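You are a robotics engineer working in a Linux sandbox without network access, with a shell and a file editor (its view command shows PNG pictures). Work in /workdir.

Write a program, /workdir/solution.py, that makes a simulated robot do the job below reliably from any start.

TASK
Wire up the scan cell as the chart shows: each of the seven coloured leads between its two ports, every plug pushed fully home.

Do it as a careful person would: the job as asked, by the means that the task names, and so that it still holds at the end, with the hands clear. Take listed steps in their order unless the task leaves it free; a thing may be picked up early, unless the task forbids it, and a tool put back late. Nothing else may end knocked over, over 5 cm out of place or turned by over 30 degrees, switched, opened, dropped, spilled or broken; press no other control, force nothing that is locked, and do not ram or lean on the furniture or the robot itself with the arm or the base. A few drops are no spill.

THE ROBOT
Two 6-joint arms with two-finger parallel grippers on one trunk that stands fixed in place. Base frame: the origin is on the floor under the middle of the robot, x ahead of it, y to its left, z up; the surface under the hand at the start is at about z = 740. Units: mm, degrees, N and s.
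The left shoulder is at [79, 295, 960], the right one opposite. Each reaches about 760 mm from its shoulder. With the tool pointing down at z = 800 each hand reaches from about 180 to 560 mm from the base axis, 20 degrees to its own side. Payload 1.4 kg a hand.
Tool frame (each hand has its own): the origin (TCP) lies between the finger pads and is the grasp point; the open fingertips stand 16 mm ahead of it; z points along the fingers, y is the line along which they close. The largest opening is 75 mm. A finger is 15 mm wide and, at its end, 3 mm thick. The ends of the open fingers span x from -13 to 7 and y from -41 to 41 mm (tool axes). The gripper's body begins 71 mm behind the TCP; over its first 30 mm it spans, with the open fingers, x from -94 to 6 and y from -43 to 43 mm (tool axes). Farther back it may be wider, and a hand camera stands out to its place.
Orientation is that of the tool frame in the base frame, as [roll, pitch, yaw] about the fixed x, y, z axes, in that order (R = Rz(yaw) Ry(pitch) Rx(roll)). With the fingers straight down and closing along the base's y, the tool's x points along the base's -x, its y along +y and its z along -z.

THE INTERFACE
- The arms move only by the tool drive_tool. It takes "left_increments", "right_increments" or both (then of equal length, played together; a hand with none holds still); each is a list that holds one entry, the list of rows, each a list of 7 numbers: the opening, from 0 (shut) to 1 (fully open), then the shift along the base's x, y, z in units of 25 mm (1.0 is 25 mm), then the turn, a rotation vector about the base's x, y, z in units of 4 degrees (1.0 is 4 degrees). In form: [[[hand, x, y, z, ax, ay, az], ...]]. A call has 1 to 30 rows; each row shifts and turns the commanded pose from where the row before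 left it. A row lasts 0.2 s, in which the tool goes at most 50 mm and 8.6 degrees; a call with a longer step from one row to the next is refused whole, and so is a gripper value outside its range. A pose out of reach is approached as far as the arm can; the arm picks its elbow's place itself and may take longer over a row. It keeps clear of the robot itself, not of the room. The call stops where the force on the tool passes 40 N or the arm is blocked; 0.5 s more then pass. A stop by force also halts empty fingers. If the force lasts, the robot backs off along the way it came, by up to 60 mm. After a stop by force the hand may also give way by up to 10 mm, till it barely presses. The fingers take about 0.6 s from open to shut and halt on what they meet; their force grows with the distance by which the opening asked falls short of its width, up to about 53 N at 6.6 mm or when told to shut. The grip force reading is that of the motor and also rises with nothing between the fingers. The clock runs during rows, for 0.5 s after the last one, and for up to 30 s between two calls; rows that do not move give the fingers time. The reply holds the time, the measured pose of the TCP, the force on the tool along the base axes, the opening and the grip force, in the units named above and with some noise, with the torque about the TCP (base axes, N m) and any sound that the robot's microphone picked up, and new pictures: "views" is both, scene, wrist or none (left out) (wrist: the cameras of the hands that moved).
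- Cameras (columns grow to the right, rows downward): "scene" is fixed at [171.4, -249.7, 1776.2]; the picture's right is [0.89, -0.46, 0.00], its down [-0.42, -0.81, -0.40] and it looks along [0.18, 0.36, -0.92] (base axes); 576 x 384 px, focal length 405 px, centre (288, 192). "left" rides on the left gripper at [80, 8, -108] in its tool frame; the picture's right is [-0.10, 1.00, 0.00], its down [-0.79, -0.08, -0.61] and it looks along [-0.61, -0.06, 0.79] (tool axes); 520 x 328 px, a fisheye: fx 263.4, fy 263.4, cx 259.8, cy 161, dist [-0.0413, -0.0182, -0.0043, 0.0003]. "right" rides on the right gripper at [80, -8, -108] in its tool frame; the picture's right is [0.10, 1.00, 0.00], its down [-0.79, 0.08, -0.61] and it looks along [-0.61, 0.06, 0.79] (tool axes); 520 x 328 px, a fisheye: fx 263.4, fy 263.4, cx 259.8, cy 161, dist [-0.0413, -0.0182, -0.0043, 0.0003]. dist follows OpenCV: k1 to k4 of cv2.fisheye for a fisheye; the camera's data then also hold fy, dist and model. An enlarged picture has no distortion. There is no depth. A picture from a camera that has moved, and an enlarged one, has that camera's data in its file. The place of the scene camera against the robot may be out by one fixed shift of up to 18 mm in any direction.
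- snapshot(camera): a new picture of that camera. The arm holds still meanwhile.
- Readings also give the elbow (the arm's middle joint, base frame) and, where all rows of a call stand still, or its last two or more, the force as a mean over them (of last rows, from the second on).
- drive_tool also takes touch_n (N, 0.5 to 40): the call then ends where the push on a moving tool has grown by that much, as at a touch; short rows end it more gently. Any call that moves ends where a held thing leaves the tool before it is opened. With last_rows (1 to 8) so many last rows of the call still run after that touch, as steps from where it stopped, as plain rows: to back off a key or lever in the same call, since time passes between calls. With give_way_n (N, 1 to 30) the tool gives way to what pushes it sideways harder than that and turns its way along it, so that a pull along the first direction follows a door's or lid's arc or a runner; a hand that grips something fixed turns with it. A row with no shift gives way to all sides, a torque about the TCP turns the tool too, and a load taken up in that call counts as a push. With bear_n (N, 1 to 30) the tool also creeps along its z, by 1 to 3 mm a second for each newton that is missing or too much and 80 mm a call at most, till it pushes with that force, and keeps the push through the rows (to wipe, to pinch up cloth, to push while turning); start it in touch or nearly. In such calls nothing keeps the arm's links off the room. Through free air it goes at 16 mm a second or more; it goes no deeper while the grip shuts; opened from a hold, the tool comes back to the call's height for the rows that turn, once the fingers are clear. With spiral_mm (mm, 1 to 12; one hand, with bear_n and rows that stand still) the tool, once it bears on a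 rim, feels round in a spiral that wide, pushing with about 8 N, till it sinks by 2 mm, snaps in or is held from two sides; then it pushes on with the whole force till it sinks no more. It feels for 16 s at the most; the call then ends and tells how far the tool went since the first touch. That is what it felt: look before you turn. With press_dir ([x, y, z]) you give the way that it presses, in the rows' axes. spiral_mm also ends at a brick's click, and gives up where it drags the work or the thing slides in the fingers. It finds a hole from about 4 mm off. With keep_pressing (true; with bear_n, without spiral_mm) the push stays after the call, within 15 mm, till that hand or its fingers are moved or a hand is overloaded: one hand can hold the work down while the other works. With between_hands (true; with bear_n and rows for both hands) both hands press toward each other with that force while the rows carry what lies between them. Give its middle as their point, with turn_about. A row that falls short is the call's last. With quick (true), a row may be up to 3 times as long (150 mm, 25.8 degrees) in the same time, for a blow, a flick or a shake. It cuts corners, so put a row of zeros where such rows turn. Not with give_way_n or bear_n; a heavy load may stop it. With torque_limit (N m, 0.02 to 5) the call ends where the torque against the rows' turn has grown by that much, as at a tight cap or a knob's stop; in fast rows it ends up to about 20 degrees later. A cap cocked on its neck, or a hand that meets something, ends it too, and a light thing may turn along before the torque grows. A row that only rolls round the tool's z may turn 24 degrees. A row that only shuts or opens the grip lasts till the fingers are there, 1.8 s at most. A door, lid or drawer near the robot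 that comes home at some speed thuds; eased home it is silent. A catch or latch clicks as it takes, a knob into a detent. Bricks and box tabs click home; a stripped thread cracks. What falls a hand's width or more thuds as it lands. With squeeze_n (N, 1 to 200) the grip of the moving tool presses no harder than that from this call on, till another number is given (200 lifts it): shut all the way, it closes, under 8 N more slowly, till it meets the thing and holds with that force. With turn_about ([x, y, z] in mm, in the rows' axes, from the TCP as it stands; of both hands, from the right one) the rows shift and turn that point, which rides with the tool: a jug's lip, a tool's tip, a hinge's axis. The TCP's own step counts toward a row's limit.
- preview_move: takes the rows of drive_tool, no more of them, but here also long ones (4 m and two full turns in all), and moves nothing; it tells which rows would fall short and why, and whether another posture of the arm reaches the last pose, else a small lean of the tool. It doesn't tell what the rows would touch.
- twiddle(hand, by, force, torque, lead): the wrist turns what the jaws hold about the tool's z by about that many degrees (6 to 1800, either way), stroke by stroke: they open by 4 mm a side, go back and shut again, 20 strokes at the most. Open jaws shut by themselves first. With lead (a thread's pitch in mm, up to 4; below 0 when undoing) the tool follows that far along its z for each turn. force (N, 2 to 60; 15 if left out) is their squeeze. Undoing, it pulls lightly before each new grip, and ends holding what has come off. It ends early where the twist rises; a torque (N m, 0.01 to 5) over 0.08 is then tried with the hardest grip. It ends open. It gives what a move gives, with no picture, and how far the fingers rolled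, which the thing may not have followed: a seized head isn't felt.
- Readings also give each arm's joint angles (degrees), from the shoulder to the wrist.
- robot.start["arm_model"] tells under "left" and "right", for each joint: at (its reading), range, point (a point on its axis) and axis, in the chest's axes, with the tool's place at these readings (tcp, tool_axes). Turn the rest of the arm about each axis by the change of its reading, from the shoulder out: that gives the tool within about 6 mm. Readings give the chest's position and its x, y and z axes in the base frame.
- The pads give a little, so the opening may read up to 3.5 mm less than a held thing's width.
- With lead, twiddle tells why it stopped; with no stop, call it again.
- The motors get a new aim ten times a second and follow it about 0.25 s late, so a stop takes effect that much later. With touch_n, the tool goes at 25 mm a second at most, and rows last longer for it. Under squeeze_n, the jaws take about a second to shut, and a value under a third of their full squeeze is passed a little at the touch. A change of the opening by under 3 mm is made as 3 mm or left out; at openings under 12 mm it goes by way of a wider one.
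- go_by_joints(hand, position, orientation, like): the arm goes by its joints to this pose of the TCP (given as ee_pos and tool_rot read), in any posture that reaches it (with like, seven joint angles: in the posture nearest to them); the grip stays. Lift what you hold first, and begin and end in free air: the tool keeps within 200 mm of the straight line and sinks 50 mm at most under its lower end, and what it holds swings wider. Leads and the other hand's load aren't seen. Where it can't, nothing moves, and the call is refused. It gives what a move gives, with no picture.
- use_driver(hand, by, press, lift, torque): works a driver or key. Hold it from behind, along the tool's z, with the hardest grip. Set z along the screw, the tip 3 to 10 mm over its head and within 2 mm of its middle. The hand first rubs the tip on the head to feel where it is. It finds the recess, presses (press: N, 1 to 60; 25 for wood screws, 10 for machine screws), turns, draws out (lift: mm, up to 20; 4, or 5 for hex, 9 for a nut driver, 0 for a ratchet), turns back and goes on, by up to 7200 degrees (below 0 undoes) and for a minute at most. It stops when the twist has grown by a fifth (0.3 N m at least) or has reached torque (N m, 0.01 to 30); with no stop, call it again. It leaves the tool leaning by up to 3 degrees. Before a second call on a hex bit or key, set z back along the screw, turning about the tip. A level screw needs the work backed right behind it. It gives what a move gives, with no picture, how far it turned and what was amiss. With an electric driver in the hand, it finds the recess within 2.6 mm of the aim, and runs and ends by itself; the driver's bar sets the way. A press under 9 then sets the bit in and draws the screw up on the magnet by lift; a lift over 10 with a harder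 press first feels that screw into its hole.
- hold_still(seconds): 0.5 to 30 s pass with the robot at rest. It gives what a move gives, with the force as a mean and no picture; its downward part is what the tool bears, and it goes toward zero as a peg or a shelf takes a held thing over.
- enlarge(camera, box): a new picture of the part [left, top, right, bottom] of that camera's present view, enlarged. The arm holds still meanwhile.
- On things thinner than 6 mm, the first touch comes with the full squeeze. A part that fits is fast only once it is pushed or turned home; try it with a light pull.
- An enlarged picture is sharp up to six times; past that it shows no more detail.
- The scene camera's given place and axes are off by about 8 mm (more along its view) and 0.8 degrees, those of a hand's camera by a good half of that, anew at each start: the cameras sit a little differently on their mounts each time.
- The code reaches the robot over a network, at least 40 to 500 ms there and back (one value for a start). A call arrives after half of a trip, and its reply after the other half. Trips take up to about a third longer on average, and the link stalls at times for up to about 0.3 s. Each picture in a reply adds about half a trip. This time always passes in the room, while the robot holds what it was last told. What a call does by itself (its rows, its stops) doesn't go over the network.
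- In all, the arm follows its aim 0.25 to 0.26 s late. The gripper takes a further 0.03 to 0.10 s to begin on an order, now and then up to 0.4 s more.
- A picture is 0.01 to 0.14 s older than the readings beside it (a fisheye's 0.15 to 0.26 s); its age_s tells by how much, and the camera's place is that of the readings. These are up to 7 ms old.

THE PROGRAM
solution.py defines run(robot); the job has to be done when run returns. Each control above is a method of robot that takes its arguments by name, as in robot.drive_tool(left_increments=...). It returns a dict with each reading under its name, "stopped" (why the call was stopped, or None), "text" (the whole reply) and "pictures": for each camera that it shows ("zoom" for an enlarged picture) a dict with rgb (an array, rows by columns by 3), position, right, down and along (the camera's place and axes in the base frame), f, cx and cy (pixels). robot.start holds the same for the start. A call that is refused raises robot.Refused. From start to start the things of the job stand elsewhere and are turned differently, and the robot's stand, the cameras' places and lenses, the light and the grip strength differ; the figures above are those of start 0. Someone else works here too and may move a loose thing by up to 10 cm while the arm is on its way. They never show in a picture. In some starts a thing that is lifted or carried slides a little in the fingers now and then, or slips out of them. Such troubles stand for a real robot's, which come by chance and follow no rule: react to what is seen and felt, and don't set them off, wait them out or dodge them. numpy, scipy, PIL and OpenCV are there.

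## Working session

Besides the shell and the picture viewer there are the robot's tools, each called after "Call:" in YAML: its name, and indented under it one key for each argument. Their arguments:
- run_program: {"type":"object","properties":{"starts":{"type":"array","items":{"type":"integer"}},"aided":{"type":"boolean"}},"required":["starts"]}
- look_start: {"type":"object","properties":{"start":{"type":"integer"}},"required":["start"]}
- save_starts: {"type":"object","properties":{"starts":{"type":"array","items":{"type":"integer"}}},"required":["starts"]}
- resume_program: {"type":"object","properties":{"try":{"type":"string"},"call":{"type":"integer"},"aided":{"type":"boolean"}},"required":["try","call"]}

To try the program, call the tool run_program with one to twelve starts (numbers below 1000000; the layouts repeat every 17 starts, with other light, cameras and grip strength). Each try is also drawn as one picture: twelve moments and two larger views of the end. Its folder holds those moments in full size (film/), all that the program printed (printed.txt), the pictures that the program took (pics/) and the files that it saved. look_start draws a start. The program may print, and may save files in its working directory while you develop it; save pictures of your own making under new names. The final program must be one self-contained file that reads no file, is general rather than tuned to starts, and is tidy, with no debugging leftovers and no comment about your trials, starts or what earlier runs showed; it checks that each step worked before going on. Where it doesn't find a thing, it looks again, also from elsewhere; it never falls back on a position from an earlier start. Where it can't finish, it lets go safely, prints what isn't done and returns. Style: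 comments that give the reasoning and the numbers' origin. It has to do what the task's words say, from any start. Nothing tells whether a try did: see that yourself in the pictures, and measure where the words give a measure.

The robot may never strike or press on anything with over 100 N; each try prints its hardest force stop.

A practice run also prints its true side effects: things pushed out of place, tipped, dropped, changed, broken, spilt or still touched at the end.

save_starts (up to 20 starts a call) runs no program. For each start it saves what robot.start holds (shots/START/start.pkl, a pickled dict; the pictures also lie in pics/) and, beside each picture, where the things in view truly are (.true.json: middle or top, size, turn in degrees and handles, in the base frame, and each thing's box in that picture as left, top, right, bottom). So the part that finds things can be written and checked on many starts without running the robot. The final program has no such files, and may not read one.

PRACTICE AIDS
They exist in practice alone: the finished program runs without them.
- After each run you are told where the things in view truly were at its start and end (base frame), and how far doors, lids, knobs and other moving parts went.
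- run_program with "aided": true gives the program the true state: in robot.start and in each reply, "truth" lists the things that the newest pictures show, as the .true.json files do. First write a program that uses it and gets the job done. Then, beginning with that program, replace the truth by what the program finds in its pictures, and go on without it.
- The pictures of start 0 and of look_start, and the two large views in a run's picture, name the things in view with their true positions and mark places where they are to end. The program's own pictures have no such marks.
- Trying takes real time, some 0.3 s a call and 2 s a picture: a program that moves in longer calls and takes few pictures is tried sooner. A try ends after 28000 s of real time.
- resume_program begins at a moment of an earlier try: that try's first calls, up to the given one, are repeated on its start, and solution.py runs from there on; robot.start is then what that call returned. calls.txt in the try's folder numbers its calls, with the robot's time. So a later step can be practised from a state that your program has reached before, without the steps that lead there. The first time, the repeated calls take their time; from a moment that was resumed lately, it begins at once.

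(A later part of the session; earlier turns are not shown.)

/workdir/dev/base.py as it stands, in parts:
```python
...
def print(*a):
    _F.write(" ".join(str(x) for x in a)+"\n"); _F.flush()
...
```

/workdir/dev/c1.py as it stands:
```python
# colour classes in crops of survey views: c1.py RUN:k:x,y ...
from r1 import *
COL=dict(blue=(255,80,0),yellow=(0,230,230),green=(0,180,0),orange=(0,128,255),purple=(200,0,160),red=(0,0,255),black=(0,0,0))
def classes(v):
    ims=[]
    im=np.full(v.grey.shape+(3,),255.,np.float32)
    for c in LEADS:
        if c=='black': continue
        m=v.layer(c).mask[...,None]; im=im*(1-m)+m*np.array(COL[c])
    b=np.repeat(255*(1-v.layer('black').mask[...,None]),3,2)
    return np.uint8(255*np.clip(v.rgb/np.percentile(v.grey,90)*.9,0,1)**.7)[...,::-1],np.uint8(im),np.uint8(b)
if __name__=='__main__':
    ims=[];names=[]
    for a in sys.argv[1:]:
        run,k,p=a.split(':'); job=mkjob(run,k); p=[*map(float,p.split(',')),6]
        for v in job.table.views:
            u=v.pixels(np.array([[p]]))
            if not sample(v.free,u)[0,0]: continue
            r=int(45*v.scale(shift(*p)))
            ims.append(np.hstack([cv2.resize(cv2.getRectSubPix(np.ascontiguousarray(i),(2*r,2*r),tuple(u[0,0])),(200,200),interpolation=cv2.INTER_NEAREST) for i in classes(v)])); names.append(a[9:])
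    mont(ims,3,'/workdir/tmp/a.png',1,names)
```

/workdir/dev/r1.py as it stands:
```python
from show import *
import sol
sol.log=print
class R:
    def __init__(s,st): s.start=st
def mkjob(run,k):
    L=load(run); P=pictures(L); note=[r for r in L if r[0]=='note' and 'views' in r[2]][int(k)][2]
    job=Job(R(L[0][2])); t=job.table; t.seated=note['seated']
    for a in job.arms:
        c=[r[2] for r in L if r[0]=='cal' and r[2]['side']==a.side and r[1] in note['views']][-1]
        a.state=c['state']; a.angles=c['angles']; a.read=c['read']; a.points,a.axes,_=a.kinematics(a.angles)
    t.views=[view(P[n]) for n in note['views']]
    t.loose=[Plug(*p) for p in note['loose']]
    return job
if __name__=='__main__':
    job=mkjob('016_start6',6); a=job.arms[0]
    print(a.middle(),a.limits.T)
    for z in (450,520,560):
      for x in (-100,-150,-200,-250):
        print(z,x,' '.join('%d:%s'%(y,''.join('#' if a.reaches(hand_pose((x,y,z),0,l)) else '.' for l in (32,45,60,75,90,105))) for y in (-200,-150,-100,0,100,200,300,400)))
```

Call:
run_program:
  starts: [3,6,7,9,11,2,1,8]
  aided: true

```text
start 3: the program ran to its end; ended at 1202 s after 563 calls; force stops 0; side effects: none; picture: runs/019_start3/film.png
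truly, at the start (base frame, mm): blue lead middle [374.0, 143.0, 743.0]; blue plug middle [471.0, 233.0, 746.0], turned -56.0 degrees; blue plug middle [494.0, 198.0, 746.0], turned -57.0 degrees; yellow lead middle [356.0, -42.0, 743.0]; yellow plug middle [478.0, -101.0, 746.0], turned -126.0 degrees; yellow plug middle [449.0, -132.0, 746.0], turned -119.0 degrees; green lead middle [317.0, 315.0, 743.0]; green plug middle [448.0, 338.0, 746.0], turned -89.0 degrees; green plug middle [449.0, 296.0, 746.0], turned -89.0 degrees; orange lead middle [301.0, 84.0, 744.0]; orange plug middle [428.0, 111.0, 747.0], turned -88.0 degrees; orange plug middle [434.0, 69.0, 746.0], turned -88.0 degrees; purple lead middle [294.0, -296.0, 743.0]; purple plug middle [424.0, -333.0, 746.0], turned -110.0 degrees; purple plug middle [397.0, -363.0, 746.0], turned -108.0 degrees; red lead middle [342.0, -17.0, 745.0]
truly, at the end (base frame, mm): blue lead middle [428.0, 262.0, 752.0]; blue plug middle [543.0, 376.0, 772.0], turned -89.0 degrees; blue plug middle [544.0, 145.0, 772.0], turned -90.0 degrees; yellow lead middle [439.0, 223.0, 759.0]; yellow plug middle [545.0, 333.0, 772.0], turned -89.0 degrees; yellow plug middle [545.0, 105.0, 772.0], turned 90.0 degrees; green lead middle [422.0, 149.0, 756.0]; green plug middle [545.0, 240.0, 772.0], turned -90.0 degrees; green plug middle [545.0, 65.0, 772.0], turned -90.0 degrees; orange lead middle [422.0, -59.0, 754.0]; orange plug middle [545.0, 25.0, 772.0], turned -90.0 degrees; orange plug middle [545.0, -145.0, 772.0], turned -90.0 degrees; purple lead middle [425.0, -127.0, 759.0]; purple plug middle [542.0, -15.0, 772.0], turned -89.0 degrees; purple plug middle [542.0, -229.0, 773.0], turned -91.0 degrees;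 red lead middle [468.0, -181.0, 795.0]

start 6: the program ran to its end; ended at 914 s after 442 calls; force stops 0; side effects: none; picture: runs/019_start6/film.png
truly, at the start (base frame, mm): blue lead middle [371.0, 262.0, 744.0]; blue plug middle [497.0, 263.0, 746.0], turned -101.0 degrees; blue plug middle [502.0, 223.0, 746.0], turned -99.0 degrees; yellow lead middle [298.0, -38.0, 743.0]; yellow plug middle [430.0, -28.0, 746.0], turned -95.0 degrees; yellow plug middle [426.0, -70.0, 746.0], turned -95.0 degrees; green lead middle [321.0, 314.0, 744.0]; green plug middle [442.0, 375.0, 746.0], turned -72.0 degrees; green plug middle [449.0, 335.0, 746.0], turned -71.0 degrees; orange lead middle [382.0, 98.0, 743.0]; orange plug middle [498.0, 161.0, 746.0], turned -71.0 degrees; orange plug middle [512.0, 122.0, 746.0], turned -71.0 degrees; purple lead middle [340.0, -391.0, 743.0]; purple plug middle [434.0, -301.0, 746.0], turned -56.0 degrees; purple plug middle [458.0, -336.0, 746.0], turned -56.0 degrees; red lead middle [378.0, -21.0, 744.0]
truly, at the end (base frame, mm): blue lead middle [430.0, 315.0, 752.0]; blue plug middle [545.0, 426.0, 772.0], turned -90.0 degrees; blue plug middle [545.0, 195.0, 772.0], turned -90.0 degrees; yellow lead middle [432.0, 271.0, 762.0]; yellow plug middle [545.0, 384.0, 772.0], turned -90.0 degrees; yellow plug middle [545.0, 155.0, 772.0], turned -90.0 degrees; green lead middle [421.0, 203.0, 755.0]; green plug middle [545.0, 290.0, 772.0], turned -90.0 degrees; green plug middle [545.0, 115.0, 772.0], turned -89.0 degrees; orange lead middle [421.0, -7.0, 755.0]; orange plug middle [545.0, 75.0, 772.0], turned -90.0 degrees; orange plug middle [545.0, -95.0, 772.0], turned -91.0 degrees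; purple lead middle [428.0, -71.0, 752.0]; purple plug middle [543.0, 35.0, 772.0], turned -90.0 degrees; purple plug middle [542.0, -179.0, 772.0], turned -90.0 degrees; red lead middle [439.0, -154.0, 754.0]

start 7: the program ran to its end; ended at 947 s after 455 calls; force stops 0; side effects: none; picture: runs/019_start7/film.png
truly, at the start (base frame, mm): blue lead middle [276.0, 101.0, 744.0]; blue plug middle [385.0, 176.0, 746.0], turned -62.0 degrees; blue plug middle [403.0, 138.0, 747.0], turned -65.0 degrees; yellow lead middle [336.0, -67.0, 745.0]; yellow plug middle [458.0, -119.0, 746.0], turned -122.0 degrees; yellow plug middle [435.0, -155.0, 746.0], turned -118.0 degrees; green lead middle [390.0, 212.0, 743.0]; green plug middle [499.0, 179.0, 746.0], turned -89.0 degrees; green plug middle [500.0, 137.0, 746.0], turned -89.0 degrees; orange lead middle [378.0, 85.0, 743.0]; orange plug middle [511.0, 83.0, 746.0], turned -100.0 degrees; orange plug middle [502.0, 42.0, 746.0], turned -100.0 degrees; purple lead middle [350.0, -353.0, 743.0]; purple plug middle [477.0, -378.0, 746.0], turned -110.0 degrees; purple plug middle [463.0, -417.0, 746.0], turned -110.0 degrees; red lead middle [376.0, -42.0, 745.0]
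truly, at the end (base frame, mm): blue lead middle [429.0, 206.0, 755.0]; blue plug middle [545.0, 326.0, 772.0], turned -90.0 degrees; blue plug middle [544.0, 95.0, 772.0], turned -90.0 degrees; yellow lead middle [428.0, 170.0, 756.0]; yellow plug middle [545.0, 284.0, 772.0], turned -89.0 degrees; yellow plug middle [545.0, 55.0, 772.0], turned -91.0 degrees; green lead middle [427.0, 122.0, 755.0]; green plug middle [545.0, 190.0, 772.0], turned -90.0 degrees; green plug middle [545.0, 15.0, 772.0], turned -90.0 degrees; orange lead middle [421.0, -113.0, 755.0]; orange plug middle [545.0, -25.0, 771.0], turned -90.0 degrees; orange plug middle [545.0, -195.0, 772.0], turned -90.0 degrees; purple lead middle [428.0, -171.0, 752.0]; purple plug middle [542.0, -65.0, 772.0], turned -90.0 degrees; purple plug middle [542.0, -279.0, 772.0], turned -90.0 degrees; red lead middle [440.0, -256.0, 757.0]

start 9: the program ran to its end; ended at 1089 s after 511 calls; force stops 0; side effects: none; picture: runs/019_start9/film.png
truly, at the start (base frame, mm): blue lead middle [331.0, 305.0, 743.0]; blue plug middle [446.0, 370.0, 746.0], turned -69.0 degrees; blue plug middle [460.0, 331.0, 746.0], turned -69.0 degrees; yellow lead middle [379.0, -94.0, 746.0]; yellow plug middle [486.0, -22.0, 746.0], turned -63.0 degrees; yellow plug middle [506.0, -60.0, 746.0], turned -63.0 degrees; green lead middle [376.0, 479.0, 743.0]; green plug middle [508.0, 493.0, 746.0], turned -93.0 degrees; green plug middle [506.0, 451.0, 746.0], turned -93.0 degrees; orange lead middle [326.0, 202.0, 744.0]; orange plug middle [442.0, 264.0, 746.0], turned -72.0 degrees; orange plug middle [456.0, 225.0, 746.0], turned -69.0 degrees; purple lead middle [313.0, -228.0,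 743.0]; purple plug middle [440.0, -202.0, 746.0], turned -88.0 degrees; purple plug middle [442.0, -244.0, 746.0], turned -88.0 degrees; red lead middle [313.0, 213.0, 745.0]
truly, at the end (base frame, mm): blue lead middle [429.0, 362.0, 754.0]; blue plug middle [544.0, 476.0, 772.0], turned -90.0 degrees; blue plug middle [544.0, 245.0, 772.0], turned -90.0 degrees; yellow lead middle [427.0, 321.0, 758.0]; yellow plug middle [545.0, 434.0, 772.0], turned -90.0 degrees; yellow plug middle [545.0, 205.0, 772.0], turned -90.0 degrees; green lead middle [421.0, 251.0, 755.0]; green plug middle [545.0, 340.0, 772.0], turned -90.0 degrees; green plug middle [545.0, 165.0, 772.0], turned -90.0 degrees; orange lead middle [423.0, 34.0, 753.0]; orange plug middle [545.0, 125.0, 772.0], turned -90.0 degrees; orange plug middle [545.0, -45.0, 772.0], turned 140.0 degrees; purple lead middle [427.0, -26.0, 753.0]; purple plug middle [542.0, 85.0, 772.0], turned -90.0 degrees; purple plug middle [542.0, -129.0, 772.0], turned -90.0 degrees; red lead middle [458.0, -99.0, 765.0]

start 11: the program ran to its end; ended at 1200 s after 578 calls; force stops 1, the hardest at 44 N; side effects: none; picture: runs/019_start11/film.png
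truly, at the start (base frame, mm): blue lead middle [363.0, 45.0, 745.0]; blue plug middle [469.0, 121.0, 746.0], turned -67.0 degrees; blue plug middle [490.0, 84.0, 747.0], turned -64.0 degrees; yellow lead middle [291.0, -219.0, 743.0]; yellow plug middle [411.0, -162.0, 746.0], turned -74.0 degrees; yellow plug middle [423.0, -202.0, 746.0], turned -74.0 degrees; green lead middle [371.0, 216.0, 743.0]; green plug middle [501.0, 242.0, 746.0], turned -88.0 degrees; green plug middle [503.0, 200.0, 746.0], turned -88.0 degrees; orange lead middle [365.0, 46.0, 744.0]; orange plug middle [491.0, 8.0, 746.0], turned -114.0 degrees; orange plug middle [474.0, -30.0, 746.0], turned -115.0 degrees; purple lead middle [331.0, -330.0, 744.0]; purple plug middle [445.0, -391.0, 746.0], turned -128.0 degrees; purple plug middle [419.0, -425.0, 746.0], turned -127.0 degrees; red lead middle [392.0, -130.0, 743.0]
truly, at the end (base frame, mm): blue lead middle [430.0, 162.0, 751.0]; blue plug middle [545.0, 276.0, 772.0], turned -90.0 degrees; blue plug middle [545.0, 45.0, 772.0], turned -90.0 degrees; yellow lead middle [436.0, 97.0, 757.0]; yellow plug middle [545.0, 234.0, 772.0], turned -90.0 degrees; yellow plug middle [545.0, 5.0, 772.0], turned -91.0 degrees; green lead middle [421.0, 48.0, 755.0]; green plug middle [545.0, 140.0, 772.0], turned -90.0 degrees; green plug middle [545.0, -35.0, 772.0], turned -90.0 degrees; orange lead middle [437.0, -159.0, 758.0]; orange plug middle [545.0, -75.0, 772.0], turned 90.0 degrees; orange plug middle [545.0, -245.0, 772.0], turned 90.0 degrees; purple lead middle [428.0, -219.0, 751.0]; purple plug middle [542.0, -115.0, 772.0], turned -90.0 degrees; purple plug middle [542.0, -329.0, 772.0], turned -90.0 degrees; red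 lead middle [449.0, -288.0, 757.0]

start 2: the program ran to its end; ended at 881 s after 433 calls; force stops 0; side effects: none; picture: runs/019_start2/film.png
truly, at the start (base frame, mm): blue lead middle [376.0, 196.0, 743.0]; blue plug middle [488.0, 266.0, 746.0], turned -67.0 degrees; blue plug middle [505.0, 227.0, 746.0], turned -67.0 degrees; yellow lead middle [331.0, -77.0, 743.0]; yellow plug middle [459.0, -42.0, 746.0], turned -84.0 degrees; yellow plug middle [463.0, -84.0, 746.0], turned -84.0 degrees; green lead middle [346.0, 452.0, 743.0]; green plug middle [477.0, 429.0, 746.0], turned -109.0 degrees; green plug middle [463.0, 389.0, 746.0], turned -109.0 degrees; orange lead middle [375.0, 140.0, 745.0]; orange plug middle [511.0, 165.0, 746.0], turned -86.0 degrees; orange plug middle [496.0, 140.0, 746.0], turned -75.0 degrees; purple lead middle [294.0, -294.0, 743.0]; purple plug middle [419.0, -260.0, 746.0], turned -84.0 degrees; purple plug middle [424.0, -302.0, 746.0], turned -84.0 degrees; red lead middle [381.0, 105.0, 746.0]
truly, at the end (base frame, mm): blue lead middle [429.0, 309.0, 753.0]; blue plug middle [544.0, 426.0, 772.0], turned -90.0 degrees; blue plug middle [544.0, 195.0, 772.0], turned -90.0 degrees; yellow lead middle [428.0, 268.0, 755.0]; yellow plug middle [545.0, 384.0, 772.0], turned -90.0 degrees; yellow plug middle [545.0, 155.0, 772.0], turned -90.0 degrees; green lead middle [421.0, 204.0, 755.0]; green plug middle [545.0, 290.0, 772.0], turned -90.0 degrees; green plug middle [545.0, 115.0, 772.0], turned -89.0 degrees; orange lead middle [444.0, -12.0, 761.0]; orange plug middle [545.0, 75.0, 772.0], turned -104.0 degrees; orange plug middle [545.0, -95.0, 771.0], turned 142.0 degrees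; purple lead middle [449.0, -69.0, 752.0]; purple plug middle [542.0, 35.0, 772.0], turned -90.0 degrees; purple plug middle [542.0, -179.0, 772.0], turned -91.0 degrees; red lead middle [445.0, -146.0, 764.0]

start 1: the program ran to its end; ended at 920 s after 442 calls; force stops 1, the hardest at 40 N; side effects: none; picture: runs/019_start1/film.png
truly, at the start (base frame, mm): blue lead middle [347.0, 294.0, 743.0]; blue plug middle [479.0, 283.0, 746.0], turned -104.0 degrees; blue plug middle [469.0, 242.0, 746.0], turned -104.0 degrees; yellow lead middle [330.0, -98.0, 744.0]; yellow plug middle [451.0, -41.0, 746.0], turned -73.0 degrees; yellow plug middle [460.0, -83.0, 746.0], turned -77.0 degrees; green lead middle [347.0, 397.0, 743.0]; green plug middle [479.0, 378.0, 746.0], turned -107.0 degrees; green plug middle [466.0, 338.0, 746.0], turned -107.0 degrees; orange lead middle [367.0, 136.0, 743.0]; orange plug middle [490.0, 185.0, 746.0], turned -77.0 degrees; orange plug middle [499.0, 144.0, 746.0], turned -77.0 degrees; purple lead middle [373.0, -283.0, 743.0]; purple plug middle [500.0, -255.0, 746.0], turned -87.0 degrees; purple plug middle [502.0, -297.0, 746.0], turned -87.0 degrees; red lead middle [308.0, 55.0, 743.0]
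truly, at the end (base frame, mm): blue lead middle [430.0, 310.0, 753.0]; blue plug middle [545.0, 426.0, 772.0], turned -90.0 degrees; blue plug middle [545.0, 195.0, 772.0], turned -90.0 degrees; yellow lead middle [428.0, 267.0, 755.0]; yellow plug middle [545.0, 384.0, 772.0], turned -90.0 degrees; yellow plug middle [545.0, 155.0, 772.0], turned -90.0 degrees; green lead middle [421.0, 197.0, 756.0]; green plug middle [545.0, 290.0, 772.0], turned -90.0 degrees; green plug middle [545.0, 115.0, 772.0], turned -90.0 degrees; orange lead middle [421.0, -12.0, 754.0]; orange plug middle [545.0, 75.0, 772.0], turned -90.0 degrees; orange plug middle [545.0, -95.0, 772.0], turned -90.0 degrees; purple lead middle [450.0, -71.0, 752.0]; purple plug middle [542.0, 35.0, 772.0], turned -90.0 degrees; purple plug middle [542.0, -179.0, 772.0], turned -90.0 degrees; red lead middle [441.0, -154.0, 755.0]

start 8: the program ran to its end; ended at 1139 s after 469 calls; force stops 1, the hardest at 40 N; side effects: none; picture: runs/019_start8/film.png
truly, at the start (base frame, mm): blue lead middle [284.0, 209.0, 743.0]; blue plug middle [401.0, 270.0, 746.0], turned -72.0 degrees; blue plug middle [414.0, 230.0, 746.0], turned -72.0 degrees; yellow lead middle [370.0, -33.0, 743.0]; yellow plug middle [500.0, -6.0, 746.0], turned -88.0 degrees; yellow plug middle [502.0, -48.0, 746.0], turned -88.0 degrees; green lead middle [309.0, 312.0, 743.0]; green plug middle [418.0, 387.0, 746.0], turned -64.0 degrees; green plug middle [436.0, 349.0, 746.0], turned -64.0 degrees; orange lead middle [382.0, 212.0, 747.0]; orange plug middle [501.0, 157.0, 746.0], turned -125.0 degrees; orange plug middle [477.0, 122.0, 746.0], turned -125.0 degrees; purple lead middle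 [277.0, -322.0, 743.0]; purple plug middle [382.0, -245.0, 746.0], turned -63.0 degrees; purple plug middle [401.0, -283.0, 746.0], turned -63.0 degrees; red lead middle [357.0, 34.0, 743.0]
truly, at the end (base frame, mm): blue lead middle [429.0, 308.0, 752.0]; blue plug middle [544.0, 426.0, 772.0], turned -90.0 degrees; blue plug middle [544.0, 195.0, 772.0], turned -90.0 degrees; yellow lead middle [429.0, 268.0, 755.0]; yellow plug middle [545.0, 384.0, 772.0], turned -90.0 degrees; yellow plug middle [545.0, 155.0, 772.0], turned -90.0 degrees; green lead middle [421.0, 205.0, 756.0]; green plug middle [545.0, 290.0, 772.0], turned -90.0 degrees; green plug middle [545.0, 115.0, 771.0], turned -90.0 degrees; orange lead middle [442.0, -8.0, 756.0]; orange plug middle [545.0, 75.0, 772.0], turned 90.0 degrees; orange plug middle [545.0, -95.0, 772.0], turned 90.0 degrees; purple lead middle [426.0, -71.0, 755.0]; purple plug middle [542.0, 35.0, 772.0], turned -90.0 degrees; purple plug middle [542.0, -179.0, 772.0], turned -90.0 degrees; red lead middle [440.0, -152.0, 753.0]
```

```bash
cd /workdir; cp -r src old/src_v6; for s in 3 6 7 9 11 2 1 8; do echo -n "== $s"; bash dev/b2.sh 019_start$s | sed 's/ | !blocked//g; s/LIFT \[[^]]*\] \[[^]]*\] -\?1.00/L/' | grep -vE '^[0-9]+@[0-9]+ s[0-9+]+ \| [a-z]{3} [-0-9,]+ [A-Z]+ \| D [lr]( \| L)? \| OK$'; done
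```

```text
== 3
0@16 s0+14 | CLEAR gre -112,293,1  | to [-130 372 20]
2@62 s1+12
3@72 s1+12
4@78 s1+12 | RESTART | blu -15,100,0 SCD | D l | !pop | L | OK
5@103 s1+13 | blu -280,225,80 LSD | D l | inspect 0.46 [-1 3 12 -76 9 5] | pick True 11.90 | ASIDE [30 -30 0] -52.00
8@177 s3+11 | yel -69,248,-54 SCS | D l | hold 26 -24 8.00 0.00 0 14 | OK
14@328 s9+5 | pur -132,-282,-55 RSU | D r | hold 28 0 7.82 0.14 0 28 | snag 0.94 0.06 | OK
15@352 s10+4 | bla -122,-230,40 RSP | D r | hold 26 28 8.00 0.00 0 14 | L | held 1.06 [-1 -0 0 0 -6 -0] 1.00 | OK
17@405 s12+2 | red -162,309,124 SCP | RELAY left 10 0 [-190 60 0] | hold 26 28 8.00 0.00 0 14
18@430 s12+2 | red -171,65,25 PSA | RELAY left 32 0 [-190 30 0]
19@449 s12+2 | red -176,35,-2 PSA | RELAY left 32 0 [-170 10 0]
20@468 s12+2 | red -119,329,95 PSA | RELAY left 32 0 [-110 -140 0]
21@490 s12+2 | red -115,-140,-5 PSA | D r | pick True 11.90 | L | OK
23@543 s14+0 | cpu 123.70
== 6
0@16 s0+14 | CLEAR gre -118,279,17  | to [-150 338 25]
5@139 s4+10 | CLEAR bla -157,-248,26  | to [-170 -348 1]
9@220 s7+7 | pur -121,-380,-59 RSU | D r | hold 32 32 3.67 0.00 0 32 | held 1.16 [-7 0 1 0 1 1] 1.00 | ASIDE [30 45 0] 0.00
13@311 s10+4 | ora -61,66,19 SCL | D l | hold 26 -24 8.29 0.29 0 14 | L | OK
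14@343 s11+3 | ora -96,-104,-13 SLI | D r | hold 26 0 4.14 1.74 0 26 | OK
16@393 s13+1 | gre -133,132,-22 SCG | D l | hold 26 28 10.92 2.92 0 14 | held 0.94 [8 -0 0 -0 -0 -1] 1.00 | OK
17@422 s14+0 | cpu 132.29
== 7
0@16 s0+14 | CLEAR ora -58,47,-10  | to [-110 17 -20]
1@32 s0+14 | CLEAR gre -60,184,1  | to [-130 354 25]
4@94 s2+12 | CLEAR bla -87,-255,-7  | to [-110 -315 -22]
10@235 s7+7 | red -165,-229,56 SCP | D r | pick True 12.10 | OK
16@384 s13+1 | blu -147,246,39 LSD | D l | hold 32 32 15.49 11.82 0 32 | snag 0.23 0.33 | pick False 25.70
17@401 s13+1 | blu -147,245,38 LSD | D l | hold 32 32 16.73 13.06 0 32 | TOW l 9.18 [-236 137 0] [-45 -30 0]
19@436 s14+0 | cpu 146.95
== 9
0@16 s0+14 | CLEAR ora -103,79,20  | to [-90 -41 -8]
1@35 s0+14 | CLEAR gre -52,348,-3  | to [-90 457 25]
12@296 s10+4 | red -143,-57,-26 PSA | D r | hold 26 -24 8.02 0.02 0 14 | pick True 15.20 | L | held 0.68 [7 0 5 -0 4 0] 1.00 | MISSED | held 0.95 [12 -0 2 0 -21 0] 1.00 | ASIDE [15 45 0] 0.00
13@333 s10+4 | ora -164,-117,94 SLI | D r | hold 26 28 8.00 0.00 0 14 | pick True 12.20 | L | held 1.23 [-15 0 2 -0 -3 0] 1.00 | ASIDE [30 45 0] 0.00
14@362 s10+4 | ora -106,-152,15 SLI | D r | pick True 12.20 | L | MISSED | OK
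17@449 s13+1 | red -121,-210,-75 PSA | RELAY left 32 0 [-90 -220 0]
19@491 s14+0 | cpu 112.70
== 11
0@16 s0+14 | CLEAR gre -58,297,2  | to [-90 407 25]
5@127 s4+10 | CLEAR red -61,-95,14  | to [-110 4 25]
7@174 s5+9 | pur -130,-95,-14 RSU | D r | hold 32 0 3.10 0.13 0 32 | OK
10@250 s8+6 | ora -72,60,-61 SLI | RELAY left 32 0 [-90 30 0] | hold 26 -24 8.52 0.52 0 14
11@273 s8+6 | ora -65,20,-22 SLI | D r | L | MISSED | OK
13@332 s10+4 | bla -6,-53,155 RSP
14@336 s10+4 | bla -26,-13,167 PSB
15@340 s10+4 | bla -224,-315,-57 PSB | D r | inspect 0.45 [7 -4 18 17 0 -2] | pick False 32.50
16@354 s10+4 | bla -28,-42,23 RSP | TOW r 18.66 [-136 -65 0] [-90 45 0]
17@367 s10+4 | bla -43,75,-177 RSP
19@397 s11+3 | gre -96,151,32 LGO | D l | !force on 44 N | MISSED | OK
20@432 s12+2 | bla -27,36,29 RSP | TOW r 8.90 [-76 12 48] [-120 -30 0]
21@444 s12+2 | bla -28,-3,22 RSP | TOW r 4.53 [-75 -21 48] [-120 0 0]
22@456 s12+2 | bla -241,-297,-64 PSB | D r | inspect 0.21 [-3 2 6 0 -0 178] | TOW r 6.41 [-254 -268 7] [90 -15 0]
23@471 s12+2 | bla -189,-219,112 PSB | RELAY right 10 0 [-90 -220 0] | hold 26 28 16.35 8.35 0 14 | TOW r 3.80 [-163 -285 2] [90 -15 0] | !out of reach | !out of reach | !out of reach
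24@484 s12+2 | bla -205,-232,128 RSP | RELAY right -10 0 [-190 -350 0] | hold 26 28 8.00 0.00 0 14
25@507 s12+2 | bla -219,-282,45 RSP | D r | pick True 12.00 | L | OK
26@536 s13+1 | bla -112,-390,-18 PSB | D r | pick True 11.80 | OK
27@559 s14+0 | cpu 204.02
== 2
0@16 s0+14 | CLEAR gre -83,334,-19  | to [-90 384 -7]
3@84 s2+12 | CLEAR ora -75,52,2  | to [-170 -88 -25] | hold 26 -24 8.00 0.00 0 14
10@248 s8+6 | red -148,-73,-19 PSA | D r | hold 26 28 11.89 0.01 0 14 | L | OK
14@354 s12+2 | ora -215,-239,-130 SLI | RELAY right 32 180 [-190 -230 -60] | pick False 32.40
15@365 s12+2 | ora -231,-214,-140 SCL | D l | pick True 12.00 | L | OK
16@393 s13+1 | ora -191,-58,8 SLI | D r | pick True 12.00 | OK
17@414 s14+0 | cpu 101.06
== 1
0@16 s0+14 | CLEAR ora -70,89,12  | to [-170 89 21]
1@34 s0+14 | CLEAR gre -81,284,-16  | to [-90 394 10]
4@98 s2+12 | CLEAR ora -85,49,14  | to [-150 48 18]
6@143 s3+11 | yel -138,170,37 LSS | D l | !force on 40 N | OK
7@167 s4+10 | CLEAR bla -62,-286,-6  | to [-110 -316 -15]
9@203 s5+9 | pur -65,-348,-33 SCS | D r | hold 32 0 3.56 0.00 0 32 | OK
18@422 s14+0 | cpu 84.61
== 8
0@16 s0+14 | CLEAR gre -141,291,25  | to [-130 351 25]
4@116 s3+11 | yel -142,161,34 LSS | D l | MISSED | held 0.98 [6 0 -2 -0 -0 0] 1.00 | OK
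5@148 s4+10 | CLEAR bla -59,-246,6  | to [-150 -456 -25]
9@242 s7+7 | ora -156,-101,-99 SLI | RELAY left 32 0 [-150 -90 0]
10@260 s7+7 | ora -134,-108,-66 SLI | RELAY left 32 0 [-90 -140 0]
11@279 s7+7 | ora -86,-147,-34 SLI | D r | pick True 15.20 | OK
14@350 s10+4 | bla -265,-456,-72 PSB | D r | inspect 0.42 [0 -2 6 0 0 0] | L | OK
16@397 s12+2 | gre -129,350,27 LGO | D l | L | !force on 40 N | OK
18@449 s14+0 | cpu 120.95
```

```bash
cd /workdir/dev; python3 top.py 4 0.42 019_start3:1,2,5,6,7,8,17,19,20,21 019_start11:6-8,10,13,15,17,22,24 019_start9:12-14,17 019_start8:14
```

```text
(no output)
```

View /workdir/tmp/a.png

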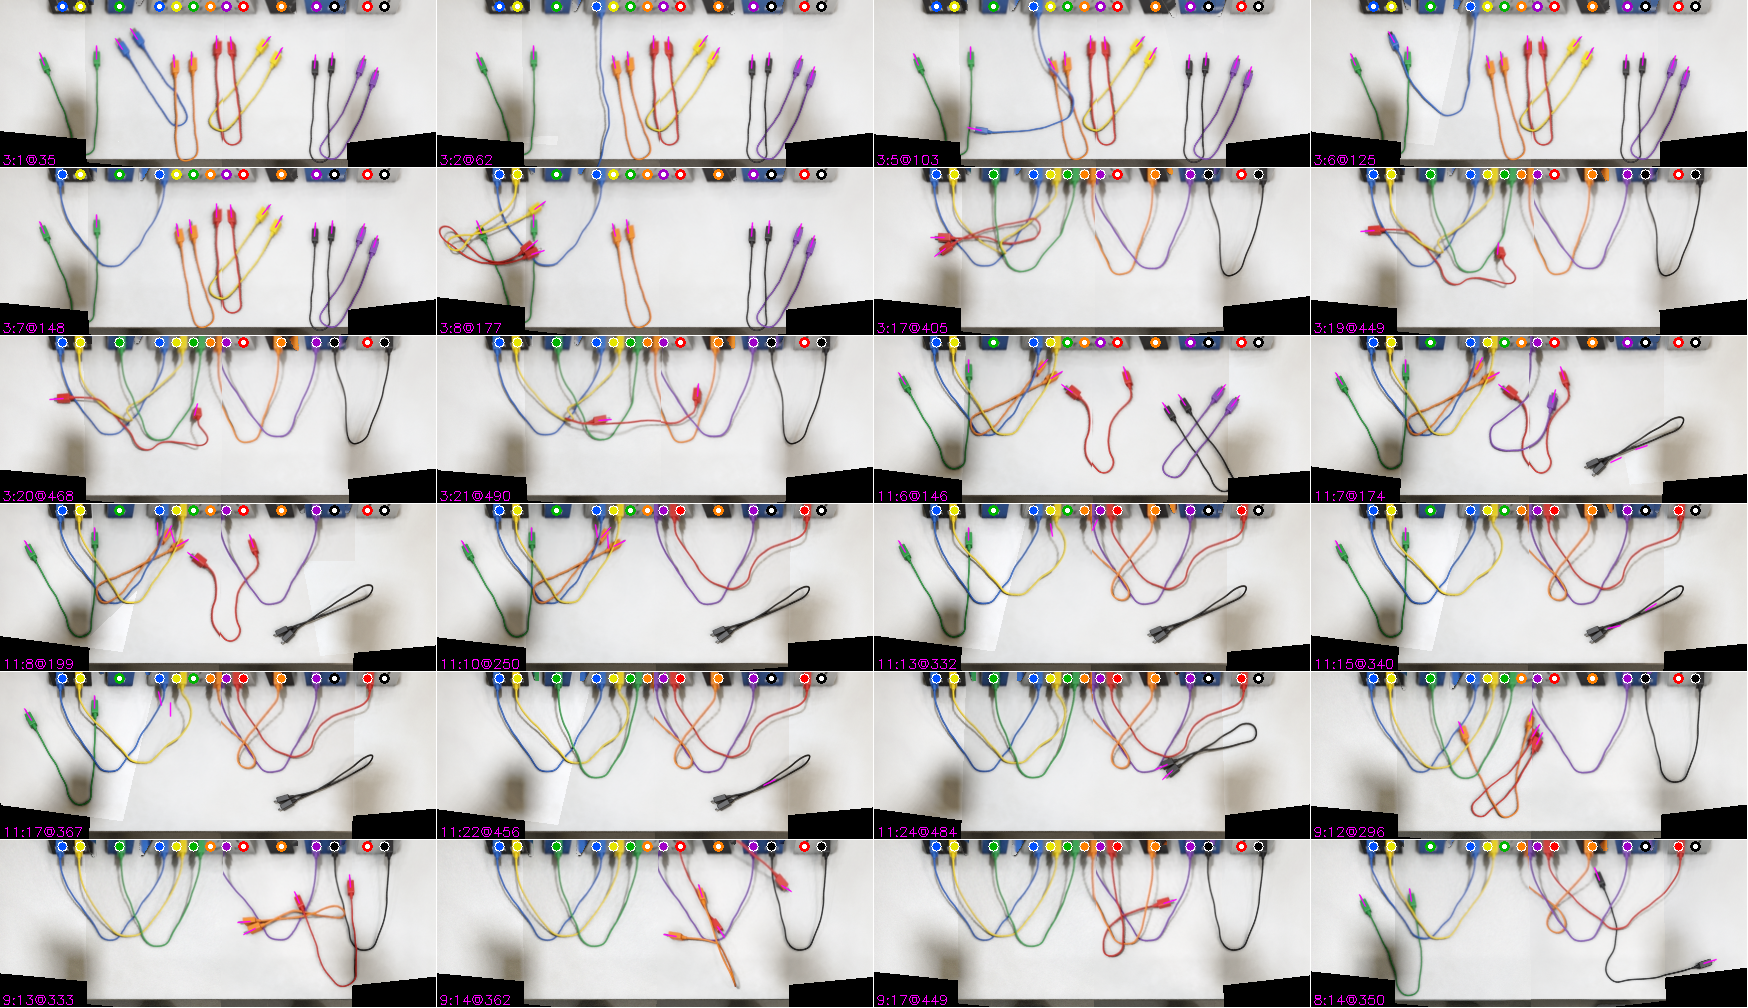

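```bash
cd /workdir/dev
cat > l1.py <<'E'
import re,sys,glob
for f in sorted(sum((glob.glob('/workdir/runs/%s*/out.txt'%a) for a in sys.argv[1:]),[])):
    cur=None
    for l in open(f):
        w=l.split()
        if len(w)<2: continue
        n=lambda s:[float(x) for x in re.findall(r'-?\d+\.\d+',s)]
        if w[1]=='CHOSE': c=w[2][:3]; p=n(l); port=''.join(x[0] for x in re.findall(r'[A-Z]+',l)[1:])
        if w[1]=='DIRECT': arm=w[2][0]
        if w[1]=='pick': wd=float(w[3])
        if w[1]=='LIFT': cur=n(l); ok=False
        if w[1]=='SEATED': ok=True
        if w[1]=='SURVEY' and cur:
            if ok: print(f.split('/')[3][1:].replace('start',''),c,port,arm,'h%.0f w%.0f'%(p[5],wd),'aim %.0f,%.0f side %d'%tuple(cur[3:6]),'got',*[x[3:] for x in w if x[:3]==c])
            cur=None
E
python3 l1.py 018 019 | sort -k3,3
```

```text
19_2 gre LGO l h-6 w15 aim -130,25 side 1 got (-152,62,-38;10)
19_3 gre LGO l h14 w15 aim -130,35 side 1 got (-132,65,-42;9)
19_6 gre LGO l h50 w15 aim -130,65 side 1 got (-133,133,-22;7)
19_8 gre LGO l h27 w15 aim -130,25 side 1 got (-144,28,-42;9)
19_9 gre LGO l h27 w15 aim -130,35 side 1 got (-141,74,-32;10)
19_6 blu LSD l h-12 w15 aim -130,161 side 1 got (-142,229,-43;9)
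18_12 yel LSS l h-28 w15 aim -205,119 side 1 got (-208,171,-57;10)
18_14 yel LSS l h-11 w15 aim -130,89 side 1 got (-144,117,-45;9)
18_9 yel LSS l h28 w15 aim -145,109 side 1 got (-164,158,-52;9)
19_3 yel LSS l h-36 w15 aim -130,179 side 1 got (-69,248,-54;9)
19_6 yel LSS l h-5 w15 aim -160,89 side 1 got (-173,155,-38;9)
19_7 yel LSS l h-32 w15 aim -145,69 side 1 got (-156,97,-50;9)
19_9 yel LSS l h28 w15 aim -130,49 side 1 got (-142,63,-54;9)
18_3 red PSA r h-41 w15 aim -130,-154 side -1 got (-171,-229,-13;10)
18_6 red PSA r h-61 w15 aim -130,-134 side -1 got (-168,-171,49;9)
18_7 red PSA r h-29 w15 aim -130,-154 side -1 got (-144,-195,42;10)
19_1 red PSA r h15 w15 aim -160,-264 side -1 got (-163,-306,40;9)
19_11 red PSA r h18 w15 aim -130,-154 side -1 got (-98,-151,87;10)
19_2 red PSA r h-19 w15 aim -145,-274 side -1 got (-162,-322,55;9)
19_3 red PSA r h-5 w12 aim -160,-274 side -1 got (-170,-231,23;10)
19_7 red PSA r h52 w15 aim -130,-154 side -1 got (-165,-229,56;9)
19_8 red PSA r h9 w15 aim -130,-154 side -1 got (-166,-204,53;9)
18_11 bla PSB r h-42 w15 aim -145,-326 side -1 got (-62,-289,19;8)
18_11 bla PSB r h0 w15 aim -145,-316 side -1 got (-161,-303,42;10)
18_12 bla PSB r h62 w15 aim -130,-326 side -1 got (-96,-459,55;10)
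18_9 bla PSB r h0 w15 aim -130,-326 side -1 got (-131,-328,45;9)
19_1 bla PSB r h-30 w15 aim -130,-326 side -1 got (-167,-335,49;10)
19_2 bla PSB r h-4 w15 aim -130,-326 side -1 got (-141,-343,43;9)
19_6 bla PSB r h9 w15 aim -205,-326 side -1 got (-188,-336,50;10)
19_8 bla PSB r h-72 w15 aim -205,-326 side -1 got (-194,-328,49;10)
19_9 bla PSB r h-21 w15 aim -130,-326 side -1 got (-115,-377,20;10)
18_3 bla RSP r h0 w12 aim -130,-426 side 1 got (-157,-208,33;7)
18_3 bla RSP r h0 w12 aim -130,-426 side 1 got (-159,-207,27;8)
18_3 bla RSP r h0 w12 aim -130,-426 side 1 got (-84,-380,-145;7)
18_3 bla RSP r h56 w12 aim -130,-426 side 1 got (-209,-219,120;4)
18_7 bla RSP r h-14 w15 aim -130,-436 side 1 got (-154,-421,-40;10)
19_11 bla RSP r h45 w12 aim -130,-426 side 1 got (-113,-390,-18;10)
19_3 bla RSP r h40 w15 aim -130,-426 side 1 got (-122,-405,-46;10)
19_7 bla RSP r h-7 w15 aim -130,-426 side 1 got (-125,-385,-35;10)
19_9 pur RSU r h2 w15 aim -130,-144 side -1 got (-106,-202,18;10)
19_11 blu SCD l h26 w15 aim -130,310 side -1 got (-128,240,13;9)
19_2 blu SCD l h23 w15 aim -130,210 side -1 got (-112,184,22;9)
19_3 blu SCD l h0 w15 aim -160,310 side -1 got (-280,225,80;6)
19_3 blu SCD l h34 w15 aim -175,210 side -1 got
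19_7 blu SCD l h18 w15 aim -130,320 side -1 got (-147,246,39;7)
19_8 blu SCD l h19 w15 aim -175,260 side -1 got (-200,204,70;10)
19_1 gre SCG l h-17 w15 aim -130,190 side -1 got (-149,197,51;9)
19_11 gre SCG l h1 w15 aim -130,170 side -1 got (-96,151,31;9)
19_7 gre SCG l h-5 w15 aim -130,240 side -1 got (-120,207,72;9)
19_2 ora SCL l h-140 w12 aim -205,-130 side 1 got (-191,-58,8;10)
19_6 ora SCL l h19 w15 aim -130,-150 side 1 got (-96,-104,-13;9)
19_8 ora SCL l h-20 w15 aim -130,-130 side 1 got (-156,-101,-99;9)
19_9 red SCP l h-144 w15 aim -130,-270 side 1 got (-121,-210,-75;8)
18_11 yel SCS r h17 w15 aim -130,190 side -1 got (-156,85,17;10)
18_14 pur SCS r h0 w15 aim -130,-260 side 1 got (-145,-269,-79;9)
19_1 yel SCS l h14 w15 aim -145,190 side -1 got (-138,170,37;9)
19_11 pur SCS r h-38 w15 aim -145,-170 side 1 got (-129,-95,-14;10)
19_11 yel SCS r h17 w15 aim -130,200 side -1 got (-153,123,40;10)
19_2 yel SCS l h7 w15 aim -130,210 side -1 got (-137,187,45;9)
19_3 pur SCS r h-19 w15 aim -130,-210 side 1 got (-132,-282,-55;9)
19_8 pur SCS r h26 w15 aim -130,-220 side 1 got (-131,-212,-59;9)
19_8 yel SCS l h4 w15 aim -130,190 side -1 got (-142,161,34;10)
18_11 ora SLI r h-63 w15 aim -130,-20 side -1 got (-133,-23,33;10)
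18_12 ora SLI r h20 w15 aim -130,-80 side -1 got (-83,-124,0;10)
18_7 ora SLI r h-32 w15 aim -130,-20 side -1 got (-119,-62,52;10)
19_1 ora SLI r h18 w15 aim -130,-50 side -1 got (-147,-110,41;10)
19_11 ora SLI r h-22 w15 aim -130,-20 side -1 got (-160,-23,91;10)
19_7 ora SLI r h-14 w15 aim -130,-20 side -1 got (-123,-49,37;10)
19_9 ora SLI r h15 w12 aim -130,-20 side -1 got (-167,-87,57;9)
```

```bash
cd /workdir/dev; grep SURVEY ../runs/019_start11/out.txt | awk '{s=""; for(i=4;i<=NF;i++) if($i~/^bla/) s=s" "$i; print NR-1,s}' | sed -n 7,27p | tr '\n' ';'; python3 c1.py 019_start11:8:-280,-200 019_start11:13:-280,-200 019_start11:24:-205,-232  019_start11:16:-28,-42 019_start11:20:-27,36 019_start11:14:-280,-200
```

```text
6  bla(-136,-262,33;10) bla(-155,-224,33;10);7  bla(-240,-293,-73;6) bla(-272,-233,-63;5);8  bla(-31,75,-162;5) bla(-14,104,180;8);9  bla(-23,107,171;4) bla(-41,75,-10;8);10  bla(-18,102,-173;5) bla(-43,75,-174;8);11  bla(-14,60,-171;6) bla(-267,-225,121;6);12  bla(-224,-319,-53;6) bla(-11,104,179;5);13  bla(-6,-53,155;6) bla(-16,60,-170;5);14  bla(-22,-34,20;5) bla(-26,-13,167;6);15  bla(-224,-315,-57;5) bla(-267,-226,-75;5);16  bla(-28,-42,23;6) bla(-229,-320,-55;5);17  bla(-18,102,-170;6) bla(-43,75,-177;8);18  bla(-17,103,-176;5) bla(-32,76,0;7);19  bla(-32,-42,19;5) bla(-230,-322,-51;5);20  bla(-24,2,18;6) bla(-27,36,29;6);21  bla(-28,-3,22;6) bla(-22,27,168;7);22  bla(-241,-297,-64;6) bla(10,-62,-6;5);23  bla(-205,-231,128;8) bla(-189,-219,112;8);24  bla(-205,-231,128;8) bla(-189,-219,112;8);25  bla(-219,-283,45;10) bla(-191,-345,-9;10);26  bla(-113,-390,-18;10);
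```

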